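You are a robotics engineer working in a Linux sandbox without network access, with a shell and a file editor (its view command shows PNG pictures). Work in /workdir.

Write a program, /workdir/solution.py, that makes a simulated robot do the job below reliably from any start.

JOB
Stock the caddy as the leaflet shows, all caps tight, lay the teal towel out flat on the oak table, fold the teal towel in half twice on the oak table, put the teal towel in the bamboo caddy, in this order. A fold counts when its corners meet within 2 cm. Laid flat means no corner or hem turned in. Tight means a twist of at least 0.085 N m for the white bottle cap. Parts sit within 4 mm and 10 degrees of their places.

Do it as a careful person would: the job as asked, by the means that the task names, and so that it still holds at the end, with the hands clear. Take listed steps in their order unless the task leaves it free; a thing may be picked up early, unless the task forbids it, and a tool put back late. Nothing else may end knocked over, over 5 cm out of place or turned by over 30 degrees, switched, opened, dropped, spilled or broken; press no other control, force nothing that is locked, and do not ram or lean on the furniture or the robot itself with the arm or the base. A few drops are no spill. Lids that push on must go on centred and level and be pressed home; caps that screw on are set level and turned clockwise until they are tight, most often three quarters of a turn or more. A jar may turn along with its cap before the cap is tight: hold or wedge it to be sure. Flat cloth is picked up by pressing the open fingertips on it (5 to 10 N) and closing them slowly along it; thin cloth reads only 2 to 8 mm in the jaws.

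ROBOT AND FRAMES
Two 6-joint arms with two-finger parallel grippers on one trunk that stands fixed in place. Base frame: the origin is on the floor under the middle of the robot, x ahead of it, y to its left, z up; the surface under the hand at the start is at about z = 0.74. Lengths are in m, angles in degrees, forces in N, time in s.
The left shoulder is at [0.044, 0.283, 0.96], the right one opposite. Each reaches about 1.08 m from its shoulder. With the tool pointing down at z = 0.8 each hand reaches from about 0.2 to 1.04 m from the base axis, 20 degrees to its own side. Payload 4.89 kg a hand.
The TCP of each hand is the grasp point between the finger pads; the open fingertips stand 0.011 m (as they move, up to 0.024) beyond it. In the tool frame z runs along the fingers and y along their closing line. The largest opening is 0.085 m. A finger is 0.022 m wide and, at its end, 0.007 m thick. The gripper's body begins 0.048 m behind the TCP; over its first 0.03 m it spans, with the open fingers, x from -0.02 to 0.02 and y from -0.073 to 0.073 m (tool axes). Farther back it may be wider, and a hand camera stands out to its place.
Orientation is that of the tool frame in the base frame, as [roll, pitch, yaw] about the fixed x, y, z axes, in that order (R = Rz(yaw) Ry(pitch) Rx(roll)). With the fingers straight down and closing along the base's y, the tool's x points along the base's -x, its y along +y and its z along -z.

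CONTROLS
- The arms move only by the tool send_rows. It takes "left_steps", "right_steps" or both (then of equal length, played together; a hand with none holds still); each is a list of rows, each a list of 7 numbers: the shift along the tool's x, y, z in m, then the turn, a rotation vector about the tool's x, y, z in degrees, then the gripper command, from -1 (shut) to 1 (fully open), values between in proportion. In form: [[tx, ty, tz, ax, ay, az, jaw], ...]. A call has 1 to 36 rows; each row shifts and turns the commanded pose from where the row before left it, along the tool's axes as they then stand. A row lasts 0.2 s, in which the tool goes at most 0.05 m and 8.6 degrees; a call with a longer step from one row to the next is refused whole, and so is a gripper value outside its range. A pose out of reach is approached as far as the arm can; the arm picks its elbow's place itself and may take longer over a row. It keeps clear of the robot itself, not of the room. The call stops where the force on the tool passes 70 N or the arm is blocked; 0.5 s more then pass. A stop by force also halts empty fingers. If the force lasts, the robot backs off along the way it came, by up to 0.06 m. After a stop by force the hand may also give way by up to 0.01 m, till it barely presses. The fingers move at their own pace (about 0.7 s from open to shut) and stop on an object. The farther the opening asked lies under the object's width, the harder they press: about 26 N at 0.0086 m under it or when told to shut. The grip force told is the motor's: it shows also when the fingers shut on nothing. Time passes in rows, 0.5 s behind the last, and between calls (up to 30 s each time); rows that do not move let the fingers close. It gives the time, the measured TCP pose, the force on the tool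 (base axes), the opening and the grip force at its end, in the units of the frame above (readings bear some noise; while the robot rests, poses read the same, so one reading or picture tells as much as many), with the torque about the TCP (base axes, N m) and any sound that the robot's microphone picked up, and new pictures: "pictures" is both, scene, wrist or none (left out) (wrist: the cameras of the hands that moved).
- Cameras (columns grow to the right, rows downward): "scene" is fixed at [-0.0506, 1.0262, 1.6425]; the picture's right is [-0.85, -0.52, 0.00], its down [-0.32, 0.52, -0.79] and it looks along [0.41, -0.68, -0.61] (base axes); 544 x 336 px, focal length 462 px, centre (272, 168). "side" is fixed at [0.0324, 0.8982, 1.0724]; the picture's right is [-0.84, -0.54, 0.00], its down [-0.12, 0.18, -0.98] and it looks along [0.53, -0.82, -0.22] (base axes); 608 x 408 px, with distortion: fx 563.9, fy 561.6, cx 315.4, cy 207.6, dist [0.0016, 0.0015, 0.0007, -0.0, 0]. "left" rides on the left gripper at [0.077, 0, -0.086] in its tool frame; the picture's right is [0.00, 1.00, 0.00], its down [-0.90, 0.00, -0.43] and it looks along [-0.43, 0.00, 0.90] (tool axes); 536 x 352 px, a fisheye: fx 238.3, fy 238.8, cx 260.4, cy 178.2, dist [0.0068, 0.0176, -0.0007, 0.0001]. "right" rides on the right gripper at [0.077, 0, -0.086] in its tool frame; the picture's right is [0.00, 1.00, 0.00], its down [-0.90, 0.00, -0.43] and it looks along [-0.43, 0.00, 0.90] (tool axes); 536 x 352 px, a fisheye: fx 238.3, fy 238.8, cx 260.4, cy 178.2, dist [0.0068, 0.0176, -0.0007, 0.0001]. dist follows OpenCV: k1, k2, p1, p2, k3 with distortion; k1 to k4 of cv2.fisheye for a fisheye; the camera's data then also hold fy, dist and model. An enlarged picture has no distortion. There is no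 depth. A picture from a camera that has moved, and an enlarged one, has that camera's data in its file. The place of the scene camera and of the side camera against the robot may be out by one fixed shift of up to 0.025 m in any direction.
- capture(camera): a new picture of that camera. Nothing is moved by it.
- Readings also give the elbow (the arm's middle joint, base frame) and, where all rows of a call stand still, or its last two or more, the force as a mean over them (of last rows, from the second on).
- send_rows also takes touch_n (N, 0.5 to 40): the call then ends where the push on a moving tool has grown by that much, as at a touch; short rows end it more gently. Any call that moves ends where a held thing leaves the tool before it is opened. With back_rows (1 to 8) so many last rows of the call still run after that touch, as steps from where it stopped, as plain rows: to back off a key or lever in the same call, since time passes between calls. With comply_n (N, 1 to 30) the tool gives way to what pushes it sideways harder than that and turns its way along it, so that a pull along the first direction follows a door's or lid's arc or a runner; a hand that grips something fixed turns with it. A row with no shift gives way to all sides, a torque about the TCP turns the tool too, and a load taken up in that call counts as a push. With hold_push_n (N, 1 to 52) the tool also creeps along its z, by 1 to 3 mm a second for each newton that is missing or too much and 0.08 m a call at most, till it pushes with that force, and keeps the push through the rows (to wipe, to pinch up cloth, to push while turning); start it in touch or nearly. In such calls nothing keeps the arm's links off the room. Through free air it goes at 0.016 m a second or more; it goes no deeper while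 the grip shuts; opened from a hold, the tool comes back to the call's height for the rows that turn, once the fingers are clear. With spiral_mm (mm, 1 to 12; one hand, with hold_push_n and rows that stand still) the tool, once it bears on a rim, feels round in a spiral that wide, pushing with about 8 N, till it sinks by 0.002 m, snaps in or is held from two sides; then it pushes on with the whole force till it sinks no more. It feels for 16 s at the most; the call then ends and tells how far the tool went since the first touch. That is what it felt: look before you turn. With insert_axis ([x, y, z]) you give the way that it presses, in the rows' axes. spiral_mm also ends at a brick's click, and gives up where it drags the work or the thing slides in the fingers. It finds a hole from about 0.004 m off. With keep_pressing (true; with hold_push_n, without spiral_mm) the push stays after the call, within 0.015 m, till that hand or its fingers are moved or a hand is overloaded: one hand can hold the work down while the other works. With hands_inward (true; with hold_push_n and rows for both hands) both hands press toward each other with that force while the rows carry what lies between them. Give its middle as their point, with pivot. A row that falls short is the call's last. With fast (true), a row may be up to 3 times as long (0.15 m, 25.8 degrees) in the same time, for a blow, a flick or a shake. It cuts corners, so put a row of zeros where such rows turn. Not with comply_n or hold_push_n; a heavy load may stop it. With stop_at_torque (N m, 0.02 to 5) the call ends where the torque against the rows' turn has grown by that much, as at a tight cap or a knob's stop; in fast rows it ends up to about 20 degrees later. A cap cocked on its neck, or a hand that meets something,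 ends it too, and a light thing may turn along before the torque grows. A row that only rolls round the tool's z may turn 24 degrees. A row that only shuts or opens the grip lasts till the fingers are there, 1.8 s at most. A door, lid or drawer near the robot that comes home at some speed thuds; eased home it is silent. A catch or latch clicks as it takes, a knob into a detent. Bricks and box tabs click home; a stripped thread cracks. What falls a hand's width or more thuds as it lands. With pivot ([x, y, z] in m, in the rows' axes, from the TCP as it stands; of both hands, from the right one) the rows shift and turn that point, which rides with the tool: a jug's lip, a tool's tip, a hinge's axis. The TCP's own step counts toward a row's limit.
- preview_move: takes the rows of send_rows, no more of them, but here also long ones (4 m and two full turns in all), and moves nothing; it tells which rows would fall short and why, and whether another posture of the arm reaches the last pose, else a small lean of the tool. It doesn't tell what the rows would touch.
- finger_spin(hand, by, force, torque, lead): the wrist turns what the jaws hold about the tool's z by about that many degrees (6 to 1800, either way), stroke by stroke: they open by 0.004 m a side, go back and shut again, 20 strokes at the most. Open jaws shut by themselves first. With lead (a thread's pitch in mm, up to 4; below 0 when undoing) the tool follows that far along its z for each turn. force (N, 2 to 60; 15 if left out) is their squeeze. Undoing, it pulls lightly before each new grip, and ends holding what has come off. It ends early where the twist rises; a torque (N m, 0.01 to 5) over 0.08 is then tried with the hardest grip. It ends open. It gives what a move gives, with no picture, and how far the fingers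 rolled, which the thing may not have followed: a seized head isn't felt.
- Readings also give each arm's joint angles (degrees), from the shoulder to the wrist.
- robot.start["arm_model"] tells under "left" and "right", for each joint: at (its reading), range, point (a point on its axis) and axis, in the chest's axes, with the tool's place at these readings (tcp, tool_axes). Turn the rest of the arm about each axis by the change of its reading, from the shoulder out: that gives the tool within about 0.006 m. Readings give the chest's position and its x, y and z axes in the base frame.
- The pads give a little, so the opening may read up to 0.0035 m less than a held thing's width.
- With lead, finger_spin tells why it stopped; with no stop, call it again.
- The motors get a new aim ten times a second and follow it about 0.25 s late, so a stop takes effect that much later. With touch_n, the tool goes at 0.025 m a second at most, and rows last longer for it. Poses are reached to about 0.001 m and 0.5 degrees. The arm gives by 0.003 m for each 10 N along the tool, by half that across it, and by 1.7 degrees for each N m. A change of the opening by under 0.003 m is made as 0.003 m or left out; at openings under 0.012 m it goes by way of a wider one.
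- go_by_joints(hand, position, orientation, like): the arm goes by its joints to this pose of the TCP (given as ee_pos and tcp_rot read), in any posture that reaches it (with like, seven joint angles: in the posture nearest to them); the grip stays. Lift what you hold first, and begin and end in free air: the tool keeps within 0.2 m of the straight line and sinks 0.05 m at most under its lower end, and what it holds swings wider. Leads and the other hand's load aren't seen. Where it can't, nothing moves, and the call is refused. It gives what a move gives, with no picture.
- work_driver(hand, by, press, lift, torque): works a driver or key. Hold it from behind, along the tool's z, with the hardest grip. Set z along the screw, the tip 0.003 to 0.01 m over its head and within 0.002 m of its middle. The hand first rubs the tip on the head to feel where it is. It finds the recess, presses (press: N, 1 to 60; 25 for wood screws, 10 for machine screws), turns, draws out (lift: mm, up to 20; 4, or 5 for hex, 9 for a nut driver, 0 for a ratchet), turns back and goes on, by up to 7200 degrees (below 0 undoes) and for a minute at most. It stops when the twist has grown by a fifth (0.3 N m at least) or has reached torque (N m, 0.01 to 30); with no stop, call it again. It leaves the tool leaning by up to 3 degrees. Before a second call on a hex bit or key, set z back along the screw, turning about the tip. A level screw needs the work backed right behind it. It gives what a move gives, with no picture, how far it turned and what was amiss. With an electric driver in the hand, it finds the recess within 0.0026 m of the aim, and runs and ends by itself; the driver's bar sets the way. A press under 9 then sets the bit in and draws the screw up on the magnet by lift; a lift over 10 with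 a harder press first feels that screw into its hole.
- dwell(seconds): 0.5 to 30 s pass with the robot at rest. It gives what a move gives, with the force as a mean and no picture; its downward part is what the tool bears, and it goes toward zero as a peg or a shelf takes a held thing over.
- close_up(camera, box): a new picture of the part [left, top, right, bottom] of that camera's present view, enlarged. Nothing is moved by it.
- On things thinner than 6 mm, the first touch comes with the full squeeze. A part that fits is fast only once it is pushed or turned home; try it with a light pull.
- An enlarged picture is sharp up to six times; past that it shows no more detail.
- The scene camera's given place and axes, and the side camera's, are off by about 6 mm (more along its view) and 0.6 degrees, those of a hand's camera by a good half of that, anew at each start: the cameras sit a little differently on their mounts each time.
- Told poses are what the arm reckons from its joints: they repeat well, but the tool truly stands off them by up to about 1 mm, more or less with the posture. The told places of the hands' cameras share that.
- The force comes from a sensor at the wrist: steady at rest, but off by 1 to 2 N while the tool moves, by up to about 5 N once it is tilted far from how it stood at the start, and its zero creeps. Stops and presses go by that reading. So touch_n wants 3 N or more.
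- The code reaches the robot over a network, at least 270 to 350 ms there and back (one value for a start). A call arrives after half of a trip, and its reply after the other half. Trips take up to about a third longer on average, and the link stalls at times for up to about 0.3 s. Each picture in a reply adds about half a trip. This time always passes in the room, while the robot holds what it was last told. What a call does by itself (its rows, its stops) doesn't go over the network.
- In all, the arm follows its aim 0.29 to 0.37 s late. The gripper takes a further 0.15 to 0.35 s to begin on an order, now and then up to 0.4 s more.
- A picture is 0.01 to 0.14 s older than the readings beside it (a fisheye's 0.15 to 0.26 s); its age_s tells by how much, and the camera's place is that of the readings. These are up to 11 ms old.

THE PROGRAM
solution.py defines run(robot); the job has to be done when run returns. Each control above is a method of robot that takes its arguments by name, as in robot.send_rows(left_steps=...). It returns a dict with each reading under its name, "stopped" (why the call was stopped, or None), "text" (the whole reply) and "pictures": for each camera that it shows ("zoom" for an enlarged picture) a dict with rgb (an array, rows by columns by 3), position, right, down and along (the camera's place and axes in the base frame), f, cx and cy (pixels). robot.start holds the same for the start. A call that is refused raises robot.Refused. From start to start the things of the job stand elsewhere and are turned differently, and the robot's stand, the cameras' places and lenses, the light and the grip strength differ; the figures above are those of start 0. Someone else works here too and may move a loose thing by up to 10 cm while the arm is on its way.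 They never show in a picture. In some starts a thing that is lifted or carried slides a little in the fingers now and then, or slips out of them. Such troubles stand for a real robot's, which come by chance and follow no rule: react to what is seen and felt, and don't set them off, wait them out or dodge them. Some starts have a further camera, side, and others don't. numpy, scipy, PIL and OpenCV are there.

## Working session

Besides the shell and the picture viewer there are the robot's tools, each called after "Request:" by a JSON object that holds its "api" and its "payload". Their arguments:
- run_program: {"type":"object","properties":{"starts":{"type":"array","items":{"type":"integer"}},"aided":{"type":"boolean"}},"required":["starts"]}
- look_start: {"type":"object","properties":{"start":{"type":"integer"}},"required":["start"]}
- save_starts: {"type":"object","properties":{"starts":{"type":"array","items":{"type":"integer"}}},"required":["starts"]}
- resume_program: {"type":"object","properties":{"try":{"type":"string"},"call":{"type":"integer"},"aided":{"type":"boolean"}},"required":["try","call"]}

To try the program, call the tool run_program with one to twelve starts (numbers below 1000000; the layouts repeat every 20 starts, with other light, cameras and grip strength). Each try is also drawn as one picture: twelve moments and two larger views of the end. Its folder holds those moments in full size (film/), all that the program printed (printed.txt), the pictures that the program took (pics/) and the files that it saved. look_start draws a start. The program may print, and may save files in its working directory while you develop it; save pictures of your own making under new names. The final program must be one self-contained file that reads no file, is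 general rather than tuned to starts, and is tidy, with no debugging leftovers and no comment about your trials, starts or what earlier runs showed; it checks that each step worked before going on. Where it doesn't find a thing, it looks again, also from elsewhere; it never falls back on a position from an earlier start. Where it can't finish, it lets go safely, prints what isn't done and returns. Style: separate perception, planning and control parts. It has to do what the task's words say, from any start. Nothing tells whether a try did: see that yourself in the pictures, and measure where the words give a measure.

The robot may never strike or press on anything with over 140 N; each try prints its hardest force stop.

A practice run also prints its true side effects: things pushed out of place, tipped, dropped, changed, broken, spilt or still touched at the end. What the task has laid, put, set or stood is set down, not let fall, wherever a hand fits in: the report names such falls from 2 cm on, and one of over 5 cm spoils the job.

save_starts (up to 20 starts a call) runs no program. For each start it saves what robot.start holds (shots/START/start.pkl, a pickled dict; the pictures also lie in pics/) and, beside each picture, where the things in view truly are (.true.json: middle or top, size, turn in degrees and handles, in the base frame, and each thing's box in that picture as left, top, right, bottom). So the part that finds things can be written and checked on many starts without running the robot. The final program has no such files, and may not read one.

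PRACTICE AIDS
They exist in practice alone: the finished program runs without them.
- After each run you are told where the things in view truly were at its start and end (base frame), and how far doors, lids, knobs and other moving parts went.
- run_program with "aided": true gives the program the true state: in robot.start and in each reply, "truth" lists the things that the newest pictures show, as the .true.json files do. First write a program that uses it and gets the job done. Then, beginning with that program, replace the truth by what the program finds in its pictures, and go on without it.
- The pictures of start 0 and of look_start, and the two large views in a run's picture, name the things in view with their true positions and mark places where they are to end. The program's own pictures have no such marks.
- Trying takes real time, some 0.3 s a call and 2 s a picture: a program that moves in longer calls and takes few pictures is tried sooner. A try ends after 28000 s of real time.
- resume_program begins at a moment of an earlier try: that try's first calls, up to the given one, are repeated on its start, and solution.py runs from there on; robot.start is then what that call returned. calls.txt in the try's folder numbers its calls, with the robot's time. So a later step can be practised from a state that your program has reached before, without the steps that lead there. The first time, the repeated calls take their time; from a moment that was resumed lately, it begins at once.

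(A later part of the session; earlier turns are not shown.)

```bash
cd /workdir; cat src/j_towel.py src/k_run.py
```

```text
# ======================================================================================
# The job: the towel
# ======================================================================================

class TowelHandler:

    def __init__(self, rig, scene):
        self.rig, self.scene = rig, scene
        self.spot = work_spot(scene)
        self.place = scene.towel
        self.tried = []
        self.folded = False

    # ---- looking, pinching and letting go

    def look(self, height=0.38, thickness=0.005):
        """The towel's whole outline, seen from right above by the nearer hand's camera."""
        rig = self.rig
        for attempt in range(4):
            hand, other = ("left", "right") if self.place[1] > 0.08 else ("right", "left")
            over = vec(np.clip(self.place + vec(0.08 - 0.27 * height, 0), (0.36, -0.6), (0.75, 0.6)), TABLE_Z + height)
            aside = vec(0.45, SIDES[other] * max(SIDES[other] * over[1] + 0.5, 0.15), 1.08)
            rig.travel({hand: (over, downward()), other: (aside, downward(45 * SIDES[hand]))}, opening=0.085, settle=1)
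            try:
                outline = Outline(rig.look(hand), over, 0.36, TABLE_Z + thickness)
            except Setback:
                self.place = find_towel(rig)
                continue
            self.place = outline.middle
            if outline.whole and dist(self.place, over[:2]) < 0.09 or attempt == 3:
                return outline
            height = 0.38
        raise Setback("the towel was not found")

    def inspect(self, fold, toward=vec(0, 1)):
        """The folded towel's corners, if its outline shows that the fold has come out right."""
        outline = self.look(0.27, fold.thickness)
        box = outline.box(toward)
        if not fold.fits(outline, box):
            raise Setback(f"the {fold.name} is not neat")
        z = TABLE_Z + fold.thickness
        if fold is not STRIP and corner_gap(self.rig.look_closer(at_height(box, z)), box, z) > CORNER_GAP:
            raise Setback(f"the corners of the {fold.name} lie too far apart")
        return box

    def approach(self, pinches):
        """The hands' ways to just over their pinches."""
        rig = self.rig
        rig.aims.update({hand: pinch.opening for hand, pinch in pinches.items()})
        return {hand: [rig.raised(hand, TRAVEL_Z),
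                       (vec(pinch.point, TRAVEL_Z + 0.02), pinch.axes),
                       fingertips_at(pinch.point, 0.046, pinch.axes)] for hand, pinch in pinches.items()}

    def pinch(self, pinches):
        """Presses the open fingertips on the cloth and closes them along it."""
        rig = self.rig
        rig.move(self.approach(pinches))
        for hand, pinch in pinches.items():
            rig.try_move({hand: [fingertips_at(pinch.point, -0.012, pinch.axes)]}, touch_n=4)
        push = max(pinch.push for pinch in pinches.values())
        rig.press(pinches, push)
        rig.grip(pinches, 0.0, hold_push_n=push)
        for hand in pinches:
            if self.holds(hand) and rig.squeeze(hand) < 15:
                rig.grip([hand], 0.02)
                rig.grip([hand], 0.0)
        self.check_grip(pinches)

    def pinch_layers(self, hand, pinch, layers):
        """Pinches the folded towel; unless all its layers came along, smooths it out again and says no."""
        self.pinch({hand: pinch})
        if self.rig.width(hand) > 0.0035 * layers:
            return True
        self.smooth_out(hand, pinch.opening)
        return False

    def smooth_out(self, hand, opening):
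        """Lets go by drawing the fingertips apart on the cloth, which takes the pinched ridge out."""
        self.rig.grip([hand], opening, stages=8, hold_push_n=7)
        self.rig.move({hand: [self.rig.raised(hand, TRAVEL_Z + 0.03)]}, step=0.025)

    def holds(self, hand):
        return self.rig.width(hand) > 0.0015

    def check_grip(self, hands):
        if not all(map(self.holds, hands)):
            raise Setback("the towel is not in the fingers")

    def let_go(self, hands, opening=0.03, back=0.07):
        rig = self.rig
        rig.grip(hands, opening)
        rig.move({hand: way_out(rig.position(hand), rig.axes(hand), back) for hand in hands})

    def trail_down(self, hands):
        """Lays what hangs from the hands over the work spot, and lets go."""
        rig = self.rig
        now = np.mean([rig.position(hand) for hand in hands], axis=0)
        middle = self.spot + vec(0, 0.1 * (hands == ["left"]))
        goals = (vec(middle + vec(0.07, 0), min(now[2], TABLE_Z + 0.33)), vec(middle - vec(0.12, 0), TABLE_Z + 0.045))
        rig.try_move({hand: [(rig.position(hand) + goal - now, None) for goal in goals] for hand in hands}, step=0.025)
        self.place = middle
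        self.let_go(hands)

    def recover(self):
        """Frees the hands; what they still hold aloft is laid down first."""
        rig = self.rig
        holding = [hand for hand in SIDES if rig.aims[hand] == 0 and self.holds(hand)]
        empty = [hand for hand in SIDES if hand not in holding]
        if empty:
            rig.grip(empty, 0.04)
            rig.move({hand: [(rig.raised(hand, TRAVEL_Z)[0], downward(yaw_of(rig.axes(hand))))] for hand in empty})
        if holding and min(rig.position(hand)[2] for hand in holding) > TABLE_Z + 0.08:
            if empty:
                rig.travel({hand: PARKED[hand] for hand in empty})
            self.trail_down(holding)
        elif holding:
            self.let_go(holding)

    # ---- laying it out flat

    def take_corner(self, outline, direction):
        """Pinches the corner that lies foremost this way with the right hand."""
        self.rig.travel({"left": PARKED["left"]})
        for pinch in pulling_options(self.scene, outline, direction, self.tried):
            if self.rig.reaches(self.approach({"right": pinch})):
                self.tried.append(pinch.point)
                self.pinch({"right": pinch})
                return pinch
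        raise Setback("no corner of the towel can be pinched")

    def pull(self, outline, direction):
        """Pulls the towel over the work spot by its foremost corner."""
        pinch = self.take_corner(outline, direction)
        goal = self.spot + 0.13 * direction
        self.rig.move({"right": [fingertips_at(pinch.point, 0.03, pinch.axes), fingertips_at(goal, 0.03, pinch.axes),
                                 fingertips_at(goal + 0.01 * direction, 0.012, pinch.axes)]}, step=0.025)
        self.let_go(["right"])
        self.place, self.tried = self.spot, []

    def shake_out(self, outline):
        """Opens up a folded towel: lifts it by a loose corner till it hangs free, and trails it down."""
        pinch = self.take_corner(outline, heading(135))
        self.rig.move({"right": [fingertips_at(pinch.point, 0.06, pinch.axes),
                                 fingertips_at(self.spot + vec(0.07, 0), 0.40, pinch.axes)]}, step=0.03, settle=3)
        self.check_grip(["right"])
        self.trail_down(["right"])
        self.tried = []

    def hang(self, pinches):
        """Lifts the towel by two corners and draws the hem between them straight; gives the hands' span."""
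        rig = self.rig
        self.pinch(pinches)
        left, right = (pinches[hand].point for hand in SIDES)
        span = min(dist(left, right), HEM_SPAN)
        high = hem_poses(self.spot, 0.33, span)
        turned = hem_poses((left + right + 2 * self.spot) / 4, 0.2, span, yaw=wrap(bearing(left - right) - 90) / 2)
        rig.move({hand: [(rig.position(hand) + vec(0, 0, 0.05), None), turned[hand], high[hand]] for hand in SIDES},
                 step=0.03)
        self.check_grip(SIDES)
        if span < HEM_SPAN - 0.005:
            wide = hem_poses(self.spot, 0.33, HEM_SPAN)
            taut = not rig.try_move({hand: [wide[hand]] for hand in SIDES}, touch_n=3)
            span = dist(rig.position("left"), rig.position("right")) - 0.01 * taut
        return span

    def spread(self, pinches, way):
        """Lifts the towel by a hem and lays it down, with that hem leading."""
        self.tried += [pinch.point for pinch in pinches.values()]
        span = self.hang(pinches)
        free_hem = self.spot - vec(way * (TOWEL_SIDE / 2 + 0.008), 0)
        self.rig.move(hem_path(free_hem, way, [(TRAIL[0][0], 0.31)] + LAY_OUT, span), step=0.022)
        self.check_grip(SIDES)
        self.let_go(SIDES)
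        self.place, self.tried = self.spot, [self.rig.position(hand)[:2] for hand in SIDES]

    def flattening_step(self, outline):
        shift = self.spot - outline.middle
        options = (option for option in spreading_options(self.scene, outline, self.tried)
                   if self.rig.reaches(self.approach(option[1])))
        cost, pinches, way = next(options, (np.inf, None, None))
        if cost < (1.0 if np.linalg.norm(shift) > 0.08 else 2.5):
            self.spread(pinches, way)
        else:
            self.pull(outline, unit(shift))

    def fetch(self, outline):
        """Brings the towel from the caddy back onto the work spot."""
        rig = self.rig
        rig.travel({"right": PARKED["right"]})
        self.pinch({"left": rescue_pinch(self.scene, outline)})
        rig.move({"left": [rig.raised("left", TABLE_Z + 0.32)]}, step=0.025)
        self.trail_down(["left"])

    def flatten(self):
        """Lays the towel out flat; gives its corners."""
        stuck = 4 * self.folded   # steps since it last lay more than half open
        for _ in range(24):
            outline = self.look()
            corners = outline.flat_corners()
            if corners is not None:
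                return corners
            stuck = stuck + 1 if outline.area < 0.58 * TOWEL_SIDE ** 2 else 0
            try:
                if np.mean(self.scene.caddy.gap(outline.points) == 0) > 0.1:
                    self.fetch(outline)
                elif stuck > 4:
                    self.shake_out(outline)
                    stuck = 0
                else:
                    self.flattening_step(outline)
            except Setback as setback:
                print("setback:", setback)
                self.recover()
        raise Setback("the towel did not come to lie flat")

    # ---- folding

    def fold_first(self, corners):
        """Lifts the towel by its middle line, so that the halves fall together, and lays it down doubled."""
        rig = self.rig
        pinches = crease_pinches(corners)
        place, lean = folding_place(self.scene, self.spot)
        laying = doubling_path(place, dist(*(pinch.point for pinch in pinches.values())), lean)
        self.pinch(pinches)
        rig.move({hand: [rig.raised(hand, TABLE_Z + 0.13), laying[hand][0]] for hand in SIDES}, step=0.02, settle=2)
        self.check_grip(SIDES)
        rig.move(laying, step=0.015)
        self.check_grip(SIDES)
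        self.let_go(SIDES, back=0.03)
        self.place = place

    def fold_second(self):
        """Takes both layers at the strip's right end and turns that half over onto the other."""
        rig = self.rig
        for push in (8, 10, 12):
            box = self.inspect(STRIP)
            pinch = end_pinch(box, push)
            if self.pinch_layers("right", pinch, 2):
                break
        else:
            raise Setback("the fingers did not take both layers")
        # The pinch drags the strip along a little, so its other end is measured again from the top of the arc.
        way = fold_way(box)
        corners = box[:2] - 0.016 * way
        rig.move({"right": arc_path(pinch.point, landing(corners.mean(0), way), ARC_UP)}, step=0.02, settle=1)
        view = rig.look("right")
        end = np.mean([corner_near(view, corner, unit(corner - corners.mean(0)) + way, TABLE_Z + 0.01)
                       for corner in corners], axis=0)
        rig.move({"right": arc_path(pinch.point, landing(end, way), ARC_DOWN)}, step=0.015)
        self.check_grip(["right"])
        self.let_go(["right"], opening=0.025)
        self.place = end - TOWEL_SIDE / 4 * way

    # ---- putting it in the caddy

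    def take_bundle(self):
        for push in (16, 19, 22):
            pinch = bundle_pinch(self.inspect(SQUARE), push)
            self.rig.travel({"right": (vec(0.45, min(pinch.point[1] - 0.35, -0.45), 1.08), downward())})
            if self.pinch_layers("left", pinch, 4):
                return
        raise Setback("the fingers did not take all four layers")

    def stow(self):
        """Carries the folded towel over, looking for the caddy on the way, and lays it in the tray."""
        rig, scene = self.rig, self.scene
        self.take_bundle()
        high, start = TABLE_Z + 0.27, rig.position("left")[:2]
        beside = scene.caddy.middle + 0.22 * unit(start - scene.caddy.middle)
        rig.move({"left": [rig.raised("left", high), (vec(beside, high), None)]}, step=0.025, settle=1)
        refit_caddy(scene, rig.look("left"))
        path = tray_path(scene.caddy)
        rig.move({"left": [(at_height(path[0][0], high), path[0][1])]}, step=0.025)
        self.check_grip(["left"])
        rig.move({"left": path}, step=0.015)
        rig.try_move({"left": [(rig.position("left") - vec(0, 0, 0.04), None)]}, touch_n=6)
        self.smooth_out("left", 0.08)
        self.place = scene.caddy.place(TRAY[0])
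        box = self.inspect(STOWED, scene.caddy.axes[1])
        if np.abs((box - scene.caddy.place(TRAY[0])) @ scene.caddy.axes.T).max() > TRAY[1][0] + 0.008:
            raise Setback("the towel is not wholly in the tray")

    def fold_and_stow(self):
        corners = self.flatten()
        self.folded = True
        self.fold_first(corners)
        self.fold_second()
        self.stow()
# ======================================================================================
# The job
# ======================================================================================

def withdraw(rig, worker):
    """Sets down whatever is still held, opens the hands and takes them clear."""
    try:
        if worker:
            worker.recover()
    except (Setback, rig.robot.Refused) as problem:
        print("setback:", problem)
    rig.grip(SIDES, 0.085)
    rig.try_move({hand: [rig.raised(hand, TRAVEL_Z + 0.05), PARKED[hand]] for hand in SIDES})


def run(robot):
    rig, worker = Rig(robot), None
    to_do = ["stock the caddy", "lay the towel flat, fold it twice and put it in the caddy"]
    try:
        scene = persist(lambda: survey(rig), 2)
        worker = Stocker(rig, scene)
        worker.stock()
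        del to_do[0]
        worker = TowelHandler(rig, scene)
        persist(worker.fold_and_stow, 6, worker.recover)
        worker = None
        print("done")
    except (Setback, robot.Refused) as problem:
        print(f"not done: {'; '.join(to_do)} ({problem})")
    withdraw(rig, worker)
```

```bash
cd /workdir; cat src/a_head.py src/h_ctrl.py
```

```text
"""Stock the caddy, then flatten the teal towel, fold it twice and lay it in the caddy's tray.

The file has five parts: what is known about the things, perception, planning, control, and the
job's steps, which tie the others together. Lengths are in m, angles in degrees, forces in N.
"""
import itertools
from dataclasses import dataclass, field

import cv2
import numpy as np
from scipy import ndimage
from scipy.spatial.transform import Rotation

# ======================================================================================
# The things of the job
# ======================================================================================

TABLE_Z = 0.74
CADDY_TOP_Z = TABLE_Z + 0.032
CADDY_FLOOR_Z = TABLE_Z + 0.010
TOWEL_SIDE = 0.30

# Rectangles (middle, half sizes) in the caddy's frame, whose x runs from the tray to the pockets.
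CADDY_BODY = ((0.0, 0.0), (0.145, 0.105))
TRAY = ((-0.040, 0.0), (0.097, 0.097))
POCKETS = {
    "brush": ((0.105, -0.070), (0.0132, 0.0132)),
    "jar": ((0.105, 0.0), (0.0302, 0.0302)),
    "bottle": ((0.105, 0.066), (0.0232, 0.0232)),
}


@dataclass(frozen=True)
class Part:
    """A solid of revolution that stands on its foot."""
    name: str
    profile: tuple       # (radius, height) from the foot to the top
    rims: tuple          # which points of the profile are sharp rims
    face: int            # which of them bounds the face that shows from above
    tint: tuple          # that face's log(G/R) and log(B/G)
    flank: tuple         # the tint of its side, and the height up to which it has that tint
    grip_height: float   # of the grasp point over the foot
    grip_width: float

    @property
    def tinted(self):
        """Whether its flanks stand out from wood by their colour."""
        return self.name in ("brush", "bottle", "cover")

    @property
    def height(self):
        return self.profile[-1][1]

    @property
    def radius(self):
        return max(radius for radius, _ in self.profile)


WHITE, PINK, GREEN = (-0.03, -0.05), (-0.37, 0.0), (0.10, -0.15)
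BLUE, ROSE, BAMBOO = (0.25, 0.08), (-0.48, 0.13), (-0.21, -0.35)

BRUSH = Part("brush", ((0.011, 0.0), (0.011, 0.045), (0.0095, 0.060), (0.013, 0.077), (0.0108, 0.077),
                       (0.0108, 0.092), (0.008, 0.094)), (0, 3, 4, 5), 5, (-0.05, -0.07), (PINK, 0.077), 0.060, 0.025)
JAR = Part("jar", ((0.028, 0.0), (0.028, 0.059), (0.0255, 0.059), (0.0255, 0.0655), (0.0233, 0.0665)),
           (0, 1, 3, 4), 4, WHITE, (GREEN, 0.066), 0.055, 0.056)
BOTTLE = Part("bottle", ((0.021, 0.0), (0.021, 0.079), (0.009, 0.091), (0.009, 0.102)),
              (0, 1, 2, 3), 1, BLUE, (BLUE, 0.102), 0.068, 0.042)
COVER = Part("cover", ((0.014, 0.0), (0.0138, 0.025), (0.011, 0.027)), (0, 1), 1, ROSE, (ROSE, 0.027), 0.030, 0.028)
LID = Part("lid", ((0.029, 0.0), (0.0288, 0.014)), (0, 1), 1, BAMBOO, (BAMBOO, 0.014), 0.0225, 0.058)
CAP = Part("cap", ((0.0125, 0.0), (0.0125, 0.018)), (0, 1), 1, WHITE, (WHITE, 0.018), 0.0265, 0.025)

BODIES = (BRUSH, JAR, BOTTLE)
CLOSURES = (COVER, LID, CAP)
# The body that each closure goes on, and the height of its foot over that body's when it is home.
SEATS = {COVER: (BRUSH, 0.075), LID: (JAR, 0.058), CAP: (BOTTLE, 0.090)}
CAP_TWIST = 0.15      # N m at the wrist: a margin over the 0.085 that counts as tight
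CORNER_GAP = 0.0185   # as measured: a margin under the 0.02 within which a fold's corners must meet


class Setback(Exception):
    """A step did not go as it should."""


# ======================================================================================
# Geometry
# ======================================================================================

def vec(*items):
    return np.hstack(items).astype(float)


def unit(v):
    return v / (np.linalg.norm(v, axis=-1, keepdims=True) + 1e-12)


def dist(a, b):
    return np.linalg.norm(np.subtract(a, b), axis=-1)


def cross2(a, b):
    return a[..., 0] * b[..., 1] - a[..., 1] * b[..., 0]


def left_of(d):
    return np.stack([-d[..., 1], d[..., 0]], -1)


def heading(degrees):
    return np.stack([np.cos(np.radians(degrees)), np.sin(np.radians(degrees))], -1)


def bearing(d):
    return np.degrees(np.arctan2(d[..., 1], d[..., 0]))


def wrap(degrees, period=360):
    return (degrees + period / 2) % period - period / 2


def at_height(xy, z):
    xy = np.asarray(xy, float)
    return np.concatenate([xy[..., :2], np.full(xy.shape[:-1] + (1,), float(z))], -1)


def turn(axis, degrees):
    return Rotation.from_rotvec(np.multiply(axis, degrees), degrees=True).as_matrix()


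def downward(yaw=0.0, pitch=0.0):
    """Tool axes with the fingers down; at yaw 0 they close along y, with the camera nearest the robot."""
    return turn((0, 0, 1), yaw) @ turn((0, 1, 0), pitch) @ np.diag([-1.0, 1.0, -1.0])


def leaned(direction, degrees):
    """The turn that tips the top of the tool toward this direction."""
    return turn(vec(left_of(direction), 0), degrees)


def yaw_of(axes):
    return wrap(bearing(axes[:2, 1]) - 90)


def pitch_of(axes):
    return np.degrees(np.arcsin(axes[2, 0]))


def revolved(flat):
    """Pairs of (radius, height), turned round the z axis in 24 steps."""
    return np.array([vec(radius * way, height) for radius, height in flat for way in heading(np.arange(0, 360, 15))])


def tip_length(opening):
    """How far the fingertips stand beyond the grasp point."""
    return 0.024 - 0.013 * (opening / 0.085) ** 2.5


class Grid:
    """Square cells over a rectangle of the base frame's x-y plane; rows run along x."""

    def __init__(self, low, high, cell):
        self.low, self.cell = vec(low), cell
        axes = [np.arange(a, b + cell / 2, cell) for a, b in zip(low, high)]
        self.xy = np.stack(np.meshgrid(*axes, indexing="ij"), -1)
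        self.shape = self.xy.shape[:2]

    @classmethod
    def around(cls, middle, half, cell):
        return cls(vec(middle[:2]) - half, vec(middle[:2]) + half, cell)

    def read(self, values, xy):
        """The values at these places; outside, those of the nearest cell."""
        index = np.clip(np.rint((xy - self.low) / self.cell).astype(int), 0, np.subtract(self.shape, 1))
        return values[index[..., 0], index[..., 1]]

    def offsets(self, radius):
        """The offsets of a square kernel's cells from its middle."""
        steps = np.arange(-int(radius / self.cell) - 1, int(radius / self.cell) + 2) * self.cell
        return np.stack(np.meshgrid(steps, steps, indexing="ij"), -1)

    def ring_mean(self, values, inner, outer):
        r = np.linalg.norm(self.offsets(outer), axis=-1)
        kernel = ((r >= inner) & (r <= outer)).astype(np.float32)
        return cv2.filter2D(values.astype(np.float32), -1, kernel / kernel.sum())


@dataclass
class Caddy:
    middle: np.ndarray
    yaw: float

    @property
    def axes(self):
        return np.array([heading(self.yaw), heading(self.yaw + 90)])

    def place(self, local):
        return self.middle + np.asarray(local) @ self.axes

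    def pocket(self, part):
        return self.place(POCKETS[part.name][0])

    def gap(self, xy):
        """The distance of these places from the caddy's outside, 0 within it."""
        local = np.abs((xy - self.middle) @ self.axes.T)
        return np.linalg.norm(np.maximum(local - CADDY_BODY[1], 0), axis=-1)

    def within_tray(self, xy):
        """The distance of these places from the tray's walls, 0 outside it."""
        return np.maximum(np.min(TRAY[1] - np.abs((xy - self.place(TRAY[0])) @ self.axes.T), axis=-1), 0)

    def headroom(self, points):
        """How high the lowest of the points stands over the table or the caddy's floor."""
        return np.min(points[..., 2] - np.where(self.gap(points[..., :2]) > 0, TABLE_Z, CADDY_FLOOR_Z), axis=-1)


@dataclass
class Lie:
    """How a fallen part lies: its middle, and the direction from its foot to its top."""
    middle: np.ndarray
    axis: np.ndarray

    @property
    def tilt(self):
        return np.degrees(np.arccos(np.clip(self.axis[..., 2], -1, 1)))


@dataclass
class Hold:
    """How a part sits in the hand: its foot in the tool's frame, and the tool's pitch that sets it upright."""
    part: Part
    foot: np.ndarray
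    pitch: float

    @property
    def points(self):
        return self.foot + revolved(self.part.profile) @ downward(0, self.pitch)

    def pose_for(self, foot, yaw):
        axes = downward(yaw, self.pitch)
        return foot - axes @ self.foot, axes


# ======================================================================================
# Control
# ======================================================================================

class Rig:
    """The two arms, their grippers and their cameras."""

    def __init__(self, robot):
        self.robot, self.state = robot, dict(robot.start)
        self.aims = {hand: 0.0 if self.squeeze(hand) > 5 else self.width(hand) for hand in SHOULDERS}
        self.mounts = {}
        self.stopped = self.last_look = None

    def position(self, hand):
        return np.array(self.state[hand + "_ee_pos"])

    def axes(self, hand):
        return Rotation.from_euler("xyz", self.state[hand + "_tcp_rot"], degrees=True).as_matrix()

    def width(self, hand):
        return self.state[hand + "_grip_width"]

    def squeeze(self, hand):
        return self.state[hand + "_gripper_force"]

    def look(self, hand):
        reply = self.robot.capture(camera=hand)
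        self.state.update(reply)
        picture = reply["pictures"][hand]
        mount = self.mounts.setdefault(hand, Mount(picture, self.position(hand)))
        self.last_look = hand, View(picture, self.position(hand), self.axes(hand), self.width(hand), mount)
        return self.last_look[1]

    def look_closer(self, points):
        """An enlarged view of these points, by the camera that looked last."""
        hand, view = self.last_look
        pixels, size = view.project(points), vec(view.rgb.shape[1::-1])
        box = vec(np.maximum(pixels.min(0) - 15, 0), np.minimum(pixels.max(0) + 15, size - 1))
        picture = self.robot.close_up(camera=hand, box=[int(edge) for edge in box])["pictures"]["zoom"]
        return View(picture, view.tool_pos, view.tool_rot, view.opening, view.mount, view.cast)

    def _jaw(self, opening):
        return float(np.clip(opening / 0.0425 - 1, -1, 1))

    def _rows(self, paths, step, spin):
        """Rows through each hand's poses, in step with one another; and the poses where they end.

        A pose is (position, axes), with None for what stays. The yaw never passes 180 degrees, where the wrist ends.
        """
        poses = {hand: (self.position(hand), self.axes(hand)) for hand in paths}
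        rows = {hand: [] for hand in paths}
        for goals in zip(*paths.values()):
            legs, count = {}, 1
            for hand, (position, axes) in zip(paths, goals):
                start, start_axes = poses[hand]
                position, axes = start if position is None else position, start_axes if axes is None else axes
                swing = yaw_of(axes) - yaw_of(start_axes)
                tilt = Rotation.from_matrix(start_axes.T @ turn((0, 0, 1), -swing) @ axes).as_rotvec(degrees=True)
                legs[hand] = (start, start_axes, position - start, swing, tilt)
                count = max(count, dist(position, start) / step, (abs(swing) + np.linalg.norm(tilt)) / spin)
            count = int(np.ceil(count))
            for hand, (start, start_axes, shift, swing, tilt) in legs.items():
                before = start_axes
                for share in np.arange(1, count + 1) / count:
                    after = turn((0, 0, 1), swing * share) @ start_axes @ turn(tilt, share)
                    rotation = Rotation.from_matrix(before.T @ after).as_rotvec(degrees=True)
                    rows[hand].append(vec(shift / count @ before, rotation, self._jaw(self.aims[hand])).tolist())
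                    before = after
                poses[hand] = (start + shift, before)
        return rows, poses

    def _send(self, rows, **options):
        for first in range(0, max(map(len, rows.values())), 36):
            reply = self.robot.send_rows(**{hand + "_steps": steps[first:first + 36] for hand, steps in rows.items()},
                                         pictures="none", **options)
            self.state.update(reply)
            self.stopped = reply["stopped"]
            if self.stopped:
                break

    def try_move(self, paths, opening=None, step=0.045, spin=8.0, settle=0, **options):
        """Moves the hands through their poses; tells whether they arrived."""
        if opening is not None:
            self.aims.update(dict.fromkeys(paths, opening))
        rows, ends = self._rows(paths, step, spin)
        for hand in rows:
            rows[hand] += [[0.0] * 6 + [self._jaw(self.aims[hand])]] * settle
        self._send(rows, **options)
        if not self.stopped and 0.004 < self._miss(ends) < 0.02:
            # An arm that was pressing on something ends short by as much as it had given.
            self._send(self._rows({hand: [end] for hand, end in ends.items()}, step, spin)[0], **options)
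        return not self.stopped and self._miss(ends) < 0.008

    def _miss(self, poses):
        """How far the hands stand from these poses; a turn counts as the shift it gives a point 0.08 m away."""
        return max(max(dist(self.position(hand), position),
                       0.08 * Rotation.from_matrix(self.axes(hand).T @ axes).magnitude())
                   for hand, (position, axes) in poses.items())

    def move(self, paths, **options):
        if not self.try_move(paths, **options):
            raise Setback(self.stopped or "a pose was out of reach")

    def reaches(self, paths):
        rows, _ = self._rows(paths, step=0.2, spin=45)
        reply = self.robot.preview_move(**{hand + "_steps": steps for hand, steps in rows.items()})
        return "fall short" not in reply["text"]

    def grip(self, hands, opening, stages=1, **options):
        self.aims.update(dict.fromkeys(hands, opening))
        self._send({hand: [[0.0] * 6 + [self._jaw(width)]
                           for width in np.linspace(self.width(hand), opening, stages + 1)[1:]]
                    for hand in hands}, **options)

    def press(self, hands, force, rows=3, **options):
        """Pushes along the tools with this force."""
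        self._send({hand: [[0.0] * 6 + [self._jaw(self.aims[hand])]] * rows for hand in hands},
                   hold_push_n=force, **options)

    def roll(self, hand, degrees, spin, **options):
        """Turns the tool about its own axis, clockwise from behind; gives how far it went."""
        count, before = int(np.ceil(abs(degrees) / spin)), yaw_of(self.axes(hand))
        self._send({hand: [[0, 0, 0, 0, 0, float(degrees / count), self._jaw(self.aims[hand])]] * count}, **options)
        return before - yaw_of(self.axes(hand))

    def raised(self, hand, z):
        """The hand's pose at this height, if that is higher than it stands."""
        return at_height(self.position(hand), max(z, self.position(hand)[2])), None

    def travel(self, goals, **options):
        """Brings empty hands to their poses over the top of everything."""
        if options.get("opening") is not None and any(self.position(hand)[2] < TRAVEL_Z - 0.02 for hand in goals):
            self.move({hand: [self.raised(hand, TRAVEL_Z)] for hand in goals})
        self.move({hand: [self.raised(hand, TRAVEL_Z), (at_height(position, max(position[2], TRAVEL_Z)), axes),
                          (position, None)] for hand, (position, axes) in goals.items()}, **options)
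```

```bash
cd /workdir; cat src/i_stock.py
```

```text
# ======================================================================================
# The job: looking round
# ======================================================================================

PARKED = {"left": (vec(0.45, 0.42, 1.08), downward()), "right": (vec(0.45, -0.45, 1.08), downward())}
SURVEY_Z = TABLE_Z + 0.34
SURVEY_STOPS = [((0.62, 0.10), (0.62, -0.45)), ((0.62, 0.42), (0.62, -0.22)),
                ((0.38, 0.42), (0.40, -0.22)), ((0.38, 0.10), (0.40, -0.45))]
FURTHER_STOPS = [((0.50, 0.58), (0.50, -0.30)), ((0.72, 0.28), (0.45, -0.45)),
                 ((0.50, 0.25), (0.50, -0.55)), ((0.50, -0.10), (0.50, -0.55))]
SEARCH_GRID = Grid((0.16, -0.40), (0.95, 0.72), 0.002)


def persist(step, tries, recover=lambda: None):
    """Runs the step until it works, recovering after each setback."""
    for attempt in range(tries):
        try:
            if attempt:
                recover()
            return step()
        except Setback as setback:
            print("setback:", setback)
            if attempt == tries - 1:
                raise


def tour(rig, stops, hands=("left",)):
    """Views from over the table."""
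    views = []
    for stop in stops:
        goals = {hand: (vec(xy, SURVEY_Z), downward()) for hand, xy in zip(("left", "right"), stop)}
        rig.travel(goals, opening=0.085)
        views += [rig.look(hand) for hand in hands]
    return views


def calibrate(rig, hand, views, caddy, over, yaws):
    """Fits the camera's mount and the caddy to these views and to close ones from several sides."""
    ahead, turned = list(views), []
    for yaw in yaws:
        rig.travel({hand: (over, downward(yaw))}, opening=0.085, settle=1)
        (turned if yaw else ahead).append(rig.look(hand))
    caddy, share = fit_mount(ahead, turned, caddy.middle)
    if share < 0.45:
        raise Setback("the caddy's edges did not fit")
    return caddy


def find_caddy(rig, views, standing=()):
    for stops in (None, FURTHER_STOPS):
        views = views + tour(rig, stops) if stops else views
        rough = search_caddy(views, Grid((0.15, -0.35), (0.95, 0.70), 0.003))
        caddy, share = fit_caddy(views, rough, standing, windows=(0.012, 0.008, 0.005))
        if share > 0.3:
            return caddy
    raise Setback("the caddy was not found")


def refit_caddy(scene, view, held=()):
    """Measures where the caddy stands now; gives how far that is from where it was thought to be."""
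    standing = scene.others() + list(held)
    caddy, share = fit_caddy([view], scene.caddy, standing, windows=(0.005, 0.003, 0.002))
    if share < 0.45:
        elsewhere = fit_caddy([view], search_caddy([view], Grid.around(scene.caddy.middle, 0.3, 0.003)), standing)
        if elsewhere[1] > share + 0.08:
            caddy, share = elsewhere
    shift = dist(caddy.pocket(BRUSH), scene.caddy.pocket(BRUSH)) + dist(caddy.middle, scene.caddy.middle)
    if share < (0.45 if shift > 0.004 else 0.22):
        raise Setback("the caddy is not in view")
    if shift > 0.004:
        for part in filter(scene.in_caddy, scene.feet):
            local = scene.caddy.axes @ (scene.feet[part][:2] - scene.caddy.middle)
            scene.feet[part] = vec(caddy.place(local), scene.feet[part][2])
    scene.caddy = caddy
    return shift


def best_place(scene, views, part, grid, good):
    """The foot of the best match for the part on the table, if it is good or stands well out from the next."""
    allowed = scene.caddy.gap(grid.xy) > part.radius - 0.004
    for other, foot in scene.others(part):
        allowed &= dist(grid.xy, foot[:2]) > other.radius + part.radius - 0.004
    (mark, foot), (next_mark, _), *_ = search_part(views, part, grid, allowed, scene.others(part)) + [(0, None)] * 2
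    return foot if mark > np.clip(next_mark + 0.2, good - 0.12, good) else None


def find_part(rig, scene, part, views):
    """Finds the part in these views, or else from other places."""
    for stops, good in ((None, 0.68), (FURTHER_STOPS, 0.62)):
        views = views + tour(rig, stops) if stops else views
        foot = best_place(scene, views, part, SEARCH_GRID, good)
        if foot is not None:
            scene.feet[part] = foot
            return
    raise Setback(f"the {part.name} was not found")


def places_of_fallen(rig, scene, part, lost_at):
    """Guesses at the middle of a part that has fallen, however it may lie, the likeliest first."""
    views, grid = tour(rig, SURVEY_STOPS), Grid((0.16, -0.30), (0.90, 0.68), 0.003)
    half, allowed = vec(0, 0, part.height / 2), scene.table.grid.read(scene.table.thing_gap, grid.xy) > 0
    foot = best_place(scene, views, part, SEARCH_GRID, 0.68)
    guesses = [foot + half] if foot is not None and dist(foot[:2], lost_at[:2]) < 0.25 else []
    if part is LID:
        allowed &= dist(grid.xy, lost_at[:2]) < 0.17
        guesses += [ring_centre(views, part, grid, allowed), disc_centre(views, part, grid, allowed, scene.others())]
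    else:
        for other, foot in scene.others():
            allowed &= dist(grid.xy, foot[:2]) > other.radius
        guesses.append(colour_centre(views, scene.first_views, part, grid, allowed))
    yield from (guess for guess in guesses + [scene.home(part) + half] if guess is not None)
    find_part(rig, scene, part, views)
    yield scene.feet.pop(part) + half


def find_towel(rig, views=()):
    for stops in (None, SURVEY_STOPS, FURTHER_STOPS):
        views = tour(rig, stops, ("left", "right")) if stops else views
        place = rough_towel_place(views) if views else None
        if place is not None:
            return place
    raise Setback("the towel was not found")


def survey(rig):
    """Calibrates the hands' cameras on the caddy, and finds the parts, the towel and the free table."""
    views = tour(rig, SURVEY_STOPS, ("left", "right"))
    left, right = views[::2], views[1::2]
    caddy = find_caddy(rig, left)
    rig.travel({"left": PARKED["left"]})
    over_tray = caddy.place(TRAY[0]) + 0.06 * unit(SHOULDERS["right"] - caddy.middle)
    calibrate(rig, "right", right, caddy, vec(over_tray, TRAVEL_Z + 0.03), (0, 90))
    rig.travel({"right": PARKED["right"]})
    caddy = calibrate(rig, "left", left, caddy, vec(caddy.place((0.09, 0)), TRAVEL_Z + 0.01), (-90, 0, 90))
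    scene = Scene(caddy, towel=find_towel(rig, right), first_views=left)
    for part in (BOTTLE, JAR, BRUSH) + CLOSURES:
        find_part(rig, scene, part, left)
    scene.table = TableMap(views, scene.others())
    return scene


# ======================================================================================
# The job: stocking the caddy, with the left hand
# ======================================================================================

class Stocker:
    hand = "left"

    def __init__(self, rig, scene):
        self.rig, self.scene = rig, scene
        self.hold = self.hold_width = self.last_seen = None

    def go(self, *poses, **options):
        self.rig.move({self.hand: list(poses)}, **options)

    def feel(self, position, force, **options):
        """Moves gently; tells whether the hand got there without a touch."""
        return self.rig.try_move({self.hand: [(position, None)]}, touch_n=force, **options)

    @property
    def held_foot(self):
        return self.rig.position(self.hand) + self.rig.axes(self.hand) @ self.hold.foot

    # ---- keeping track of things that may have been moved

    def refit_caddy(self, view):
        return refit_caddy(self.scene, view, [(self.hold.part, self.held_foot)] if self.hold else [])

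    def refit_part(self, view, part, least):
        """Measures where the part stands now; gives how far that is from where it was thought to be."""
        before, standing = self.scene.feet[part], self.scene.others(part)
        foot = fit_part([view], part, before, 0.005, standing)
        mark = likeness(view, part, foot, standing) or 0
        if mark < 0.5:
            elsewhere = best_place(self.scene, [view], part, Grid.around(before, 0.14, 0.002), 0.6)
            if elsewhere is not None:
                foot = elsewhere
            elif mark < least:
                del self.scene.feet[part]
                find_part(self.rig, self.scene, part, tour(self.rig, SURVEY_STOPS))
                return np.inf
        self.scene.feet[part] = foot
        return dist(foot, before)

    # ---- taking, carrying and setting down

    def choose_grasp(self, part):
        foot = self.scene.feet[part]
        for pitch in (0, 15, 25, 35):
            for yaw in grasp_options(self.scene, part, foot, pitch)[:3]:
                position, axes = grasp_pose(part, foot, yaw, pitch)
                if self.rig.reaches({self.hand: [self.rig.raised(self.hand, TRAVEL_Z),
                                                 (at_height(position, TRAVEL_Z + 0.02), axes),
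                                                 (position - vec(0, 0, 0.004), None)]}):
                    return yaw, pitch
        raise Setback(f"there is no way to take the {part.name}")

    def approach(self, part):
        """Brings the open fingers right over the part, wherever it stands by then.

        The hand's shadow can spoil its likeness, so later rounds ask for less of that.
        """
        for strictness in (1.0, 0.6, 0.4, 0.2, 0.2):
            yaw, pitch = self.choose_grasp(part)
            position, axes = grasp_pose(part, self.scene.feet[part], yaw, pitch)
            self.rig.travel({self.hand: (at_height(position, TRAVEL_Z + 0.01), axes)}, opening=approach_opening(part))
            if self.refit_part(self.rig.look(self.hand), part, 0.36 * strictness) > 0.006:
                continue
            position, _ = grasp_pose(part, self.scene.feet[part], yaw, pitch)
            low = self.scene.feet[part][2] + part.height + 0.036
            self.go((at_height(position, low), axes), step=0.025, settle=1)
            if self.refit_part(self.rig.look(self.hand), part, 0.26 * strictness) < 0.006:
                return yaw, pitch
        raise Setback(f"the {part.name} did not stay in its place")

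    def close_on(self, part):
        self.rig.grip([self.hand], 0.0)
        self.hold_width = self.rig.width(self.hand)
        if not -0.008 < self.hold_width - part.grip_width < 0.005:
            raise Setback(f"the fingers did not close on the {part.name}")

    def grasp(self, part):
        rig = self.rig
        yaw, pitch = self.approach(part)
        foot = self.scene.feet[part]
        if not self.feel(grasp_pose(part, foot, yaw, pitch)[0], 5):
            raise Setback(f"the fingers met something on the way to the {part.name}")
        self.close_on(part)
        self.hold = Hold(part, (foot - rig.position(self.hand)) @ rig.axes(self.hand) * (1, 0, 1), pitch)
        del self.scene.feet[part]

    def take(self, part):
        """Takes the part with the hand upright; one that stands too near for that is first moved outward."""
        self.grasp(part)
        if self.hold.pitch:
            self.set_aside()
            self.grasp(part)

    def carry_over(self, pose):
        here = self.rig.position(self.hand), self.rig.axes(self.hand)
        self.go(*carrying_path(self.scene, self.hold, here, pose), step=0.025, settle=1)

    def carry(self, goal, yaw):
        """Brings the held part upright over the goal, and looks at its seat in the jaws."""
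        self.carry_over(self.hold.pose_for(goal, yaw))
        return self.check_hold()

    def check_hold(self):
        view = self.rig.look(self.hand)
        if self.rig.width(self.hand) < self.hold_width - 0.006:
            raise Setback(f"the {self.hold.part.name} left the fingers")
        self.hold.foot += slide_in_jaws(view, self.hold.part, self.held_foot) * -view.tool_rot[2]
        return view

    def let_go(self, rise=True):
        """Opens the fingers a little and draws them straight up."""
        part, foot = self.hold.part, self.held_foot
        self.rig.grip([self.hand], part.grip_width + 0.014)
        self.hold = None
        self.scene.feet[part] = foot
        if rise:
            self.go(self.rig.raised(self.hand, max(TRAVEL_Z, foot[2] + part.height + 0.05)), step=0.03)

    def set_aside(self):
        part = self.hold.part
        spot = spare_place(self.scene, part, self.held_foot)
        yaw = placing_yaw(self.scene, self.hold, spot)
        self.carry(spot, yaw)
        self.feel(self.hold.pose_for(spot, yaw)[0], 5)
        self.let_go()
        self.scene.feet[part][2] = TABLE_Z

    # ---- after a mishap

    def open_hand(self):
        """Lowers what the fingers may hold till it touches, opens them and raises the hand."""
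        rig, self.hold = self.rig, None
        if rig.aims[self.hand] == 0:
            if rig.width(self.hand) > 0.015:
                self.feel(at_height(rig.position(self.hand), TABLE_Z), 4)
            rig.grip([self.hand], min(rig.width(self.hand) + 0.016, 0.085))
        self.go(rig.raised(self.hand, TRAVEL_Z + 0.02), step=0.03)

    def recover(self):
        """Frees the hand, setting aside what it holds."""
        if self.hold:
            self.last_seen = self.held_foot
            if self.rig.width(self.hand) > self.hold_width - 0.006 and PITCHES[0] < self.hold.pitch < PITCHES[1]:
                self.set_aside()
        self.open_hand()

    def first_reachable(self, poses):
        for index, (position, axes) in enumerate(poses):
            way = [self.rig.raised(self.hand, TRAVEL_Z), (at_height(position, TRAVEL_Z), axes), (position, None)]
            if self.rig.reaches({self.hand: way}):
                return index
        raise Setback("a fallen part is out of reach, or hemmed in")

    def measure_lie(self, part, guesses):
        """How the part lies, seen from several sides, at the first of these places that shows it."""
        for middle in guesses:
            views = []
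            for pose in circling_poses(self.scene, middle):
                if self.rig.reaches({self.hand: [self.rig.raised(self.hand, TRAVEL_Z), pose]}):
                    self.rig.travel({self.hand: pose}, opening=0.085, settle=1)
                    views.append(self.rig.look(self.hand))
            lie, mark = fit_lie(views, part, middle, self.scene.caddy) if len(views) > 1 else (None, 0)
            if mark > 0.48 and not self.scene.is_taken(lie.middle):
                self.last_seen = lie.middle
                return lie
        raise Setback(f"the fallen {part.name} cannot be made out")

    def turn_up(self, part, lie):
        """Takes the fallen part and sets it down on the free table, as upright as one grip allows; gives its middle."""
        grasps = righting_grasps(self.scene, part, lie)
        (position, axes), hold, tilt = grasps[self.first_reachable([grasp[0] for grasp in grasps])]
        self.rig.travel({self.hand: (at_height(position, TRAVEL_Z), axes)}, opening=part.grip_width + 0.016)
        self.feel(position, 4)
        self.close_on(part)
        self.hold = hold
        spot = spare_place(self.scene, part, lie.middle, room=0.05 if abs(hold.pitch) < 20 else 0.13)
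        poses = setting_down_poses(self.scene, hold, tilt, spot)
        self.carry_over(poses[self.first_reachable(poses)])
        self.open_hand()
        return spot + vec(0, 0, part.radius if abs(tilt) == 90 else part.height / 2)

    def retrieve(self, part):
        """Finds a part that has fallen, and sees to it that it stands upright on the table or in its own place."""
        guesses = places_of_fallen(self.rig, self.scene, part, self.last_seen)
        for _ in range(5):
            lie = self.measure_lie(part, guesses)
            foot = lie.middle - part.height / 2 * lie.axis
            for place in (at_height(foot, TABLE_Z), self.scene.home(part)):
                if lie.tilt < 6 and dist(foot, place) < 0.0055 and self.scene.caddy.headroom(place[None]) >= 0:
                    self.scene.feet[part] = place
                    return
            guesses = [self.turn_up(part, lie)]
        raise Setback(f"the {part.name} did not come to stand upright")

    # ---- the bodies

    def carry_to_pocket(self):
        for _ in range(3):
            goal = vec(self.scene.caddy.pocket(self.hold.part), CADDY_FLOOR_Z)
            yaw = placing_yaw(self.scene, self.hold, goal)
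            if self.refit_caddy(self.carry(goal, yaw)) < 0.006:
                return vec(self.scene.caddy.pocket(self.hold.part), CADDY_FLOOR_Z), yaw
        raise Setback("the caddy did not stay in its place")

    def stand(self, body):
        """Stands the body in its pocket."""
        if self.scene.in_caddy(body):
            return
        self.take(body)
        goal, yaw = self.carry_to_pocket()
        self.go(self.hold.pose_for(at_height(goal, self.held_foot[2]), yaw), step=0.02, settle=1)
        floor = self.hold.pose_for(goal, yaw)[0]
        if not self.feel(floor, 4) and self.held_foot[2] > CADDY_TOP_Z - 0.008:
            self.rig.press([self.hand], 8, spiral_mm=4)
            if self.held_foot[2] < CADDY_TOP_Z - 0.003:
                self.feel(at_height(self.rig.position(self.hand), floor[2]), 8)
        if self.held_foot[2] > CADDY_FLOOR_Z + 0.012:
            raise Setback(f"the {body.name} did not go into its pocket")
        self.let_go()
        self.scene.feet[body] = goal
        view = self.rig.look(self.hand)
        foot = fit_part([view], body, goal, 0.004, self.scene.others(body))
        if (likeness(view, body, foot, self.scene.others(body)) or 0) < 0.3:
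            del self.scene.feet[body]
            raise Setback(f"the {body.name} is not in its pocket")
        self.scene.feet[body] = foot

    # ---- the closures

    def carry_to_body(self):
        """Brings the held closure over its body, measured from where the closure does not hide it."""
        closure = self.hold.part
        body, seat = SEATS[closure]
        for _ in range(3):
            foot = self.scene.feet[body]
            yaw = placing_yaw(self.scene, self.hold, foot + vec(0, 0, seat), skip=(body,))
            view = self.carry(foot + vec(0.045 * heading(yaw), body.height + 0.01), yaw)
            if self.refit_caddy(view) < 0.006:
                standing = self.scene.others(body) + [(closure, self.held_foot)]
                foot = self.scene.feet[body] = fit_part([view], body, self.scene.feet[body], 0.003, standing)
                height = max(self.held_foot[2], foot[2] + body.height + 0.01)
                self.go(self.hold.pose_for(at_height(foot, height), yaw), step=0.02, settle=1)
                return foot + vec(0, 0, seat), yaw
        raise Setback("the caddy did not stay in its place")

    def press_top(self, closure, force):
        """Presses on the closure with the shut fingertips; gives how far its top stands over where it belongs."""
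        body, seat = SEATS[closure]
        home = self.scene.feet[body] + vec(0, 0, seat + closure.height + tip_length(0))
        self.rig.grip([self.hand], 0.0)
        self.go((home + vec(0, 0, 0.022), downward(yaw_of(self.rig.axes(self.hand)))), step=0.025)
        self.feel(home - vec(0, 0, 0.006), 4)
        self.rig.press([self.hand], force)
        proud = self.rig.position(self.hand)[2] - home[2]
        self.go(self.rig.raised(self.hand, TRAVEL_Z + 0.01), step=0.03)
        return proud

    def set_on(self, closure):
        self.take(closure)
        seat, yaw = self.carry_to_body()
        self.feel(self.hold.pose_for(seat, yaw)[0], 4)
        self.rig.press([self.hand], 8)
        if self.held_foot[2] > seat[2] + 0.005:
            self.rig.press([self.hand], 8, spiral_mm=3)
        if self.held_foot[2] > seat[2] + 0.005:
            raise Setback(f"the {closure.name} did not go onto its body")
        self.rig.press([self.hand], 15)
        self.let_go()
        self.scene.feet[closure] = seat

    def push_on(self, closure):
        """Sets the closure on its body and presses it home."""
        if not self.scene.in_caddy(closure):
            self.set_on(closure)
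        proud = self.press_top(closure, 28)
        if proud > 0.003:
            proud = self.press_top(closure, 40)
        if abs(proud) > 0.003:
            del self.scene.feet[closure]
            raise Setback(f"the {closure.name} is not home")

    # ---- the screw cap

    def regrip_cap(self, yaw, z):
        """Opens the fingers round the cap, turns them back and closes them over the pocket's middle."""
        position = at_height(self.scene.caddy.pocket(BOTTLE), z)
        self.rig.grip([self.hand], CAP.grip_width + 0.014)
        self.go((position + vec(0, 0, 0.007), downward(yaw)), step=0.01, spin=8.5)
        self.go((position, None), settle=1)
        self.rig.grip([self.hand], 0.0)
        if abs(self.rig.width(self.hand) - CAP.grip_width) > 0.004:
            raise Setback("the fingers did not close on the cap")

    def start_cap(self):
        """Sets the cap level on the neck and turns it into the thread."""
        self.take(CAP)
        seat, yaw = self.carry_to_body()
        self.feel(self.hold.pose_for(seat + vec(0, 0, 0.006), yaw)[0], 4)
        self.rig.press([self.hand], 8)
        if self.held_foot[2] > seat[2] + 0.009:
            self.rig.press([self.hand], 8, spiral_mm=3)
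        if self.held_foot[2] > seat[2] + 0.009:
            raise Setback("the cap did not go onto the neck")
        self.rig.roll(self.hand, yaw + 125, 8, hold_push_n=8, stop_at_torque=0.06)
        self.let_go(rise=False)
        self.scene.feet[CAP] = seat

    def twist_cap(self, grip_z, lean):
        """One hard twist; tells whether the cap withstood it, with the fingertips clear of the bottle's shoulder.

        The bottle is kept from turning along by a hard push, or else by leaning it till it jams in its pocket.
        """
        rig, caddy = self.rig, self.scene.caddy
        self.regrip_cap(wrap(caddy.yaw + 85, 180) + 25, grip_z)
        upright, push = rig.position(self.hand), 8 if lean else min(0.7 * rig.squeeze(self.hand), 24)
        if lean:
            self.go(*jamming_path(caddy, upright, rig.axes(self.hand), lean), step=0.004, spin=3, settle=2)
        start = rig.position(self.hand)
        rig.press([self.hand], push, rows=2)
        rig.roll(self.hand, 40, 2, hold_push_n=push, stop_at_torque=CAP_TWIST)
        tight = "torque" in (rig.stopped or "") and rig.position(self.hand)[2] > start[2] - 0.006
        if lean:
            rig.try_move({self.hand: [(upright, downward(yaw_of(rig.axes(self.hand))))]}, step=0.004, spin=3)
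            rig.press([self.hand], 5, rows=2)
        return tight

    def tighten_cap(self):
        """Runs the cap down stroke by stroke, then twists it tight."""
        grip_z = self.scene.feet[CAP][2] + CAP.grip_height + 0.002
        for stroke in range(4):
            self.regrip_cap(110, grip_z + 0.002 * (stroke == 0))
            self.rig.roll(self.hand, 230, 8, hold_push_n=8, stop_at_torque=0.06)
            if self.rig.stopped:
                break
        if not any(self.twist_cap(grip_z, lean) for lean in (0, 15, 15, 16, 17)):
            raise Setback("the cap did not get tight")

    def screw_on(self, cap):
        if self.scene.in_caddy(cap):
            self.rig.travel({self.hand: (self.scene.feet[cap] + vec(0, 0, 0.04), downward())}, opening=0.04)
        else:
            self.start_cap()
        self.tighten_cap()
        self.rig.grip([self.hand], cap.grip_width + 0.014)
        self.go(self.rig.raised(self.hand, TRAVEL_Z), step=0.03)
        if abs(self.press_top(cap, 5)) > 0.002:
            raise Setback("the cap is not right down")

    # ---- all in turn

    def put(self, part, action):
        if part not in self.scene.feet:
            self.retrieve(part)
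        self.last_seen = self.scene.feet[part]
        action(part)

    def stock(self):
        for part, action in zip(BODIES + CLOSURES, [self.stand] * 3 + [self.push_on] * 2 + [self.screw_on]):
            persist(lambda: self.put(part, action), 6, self.recover)
```

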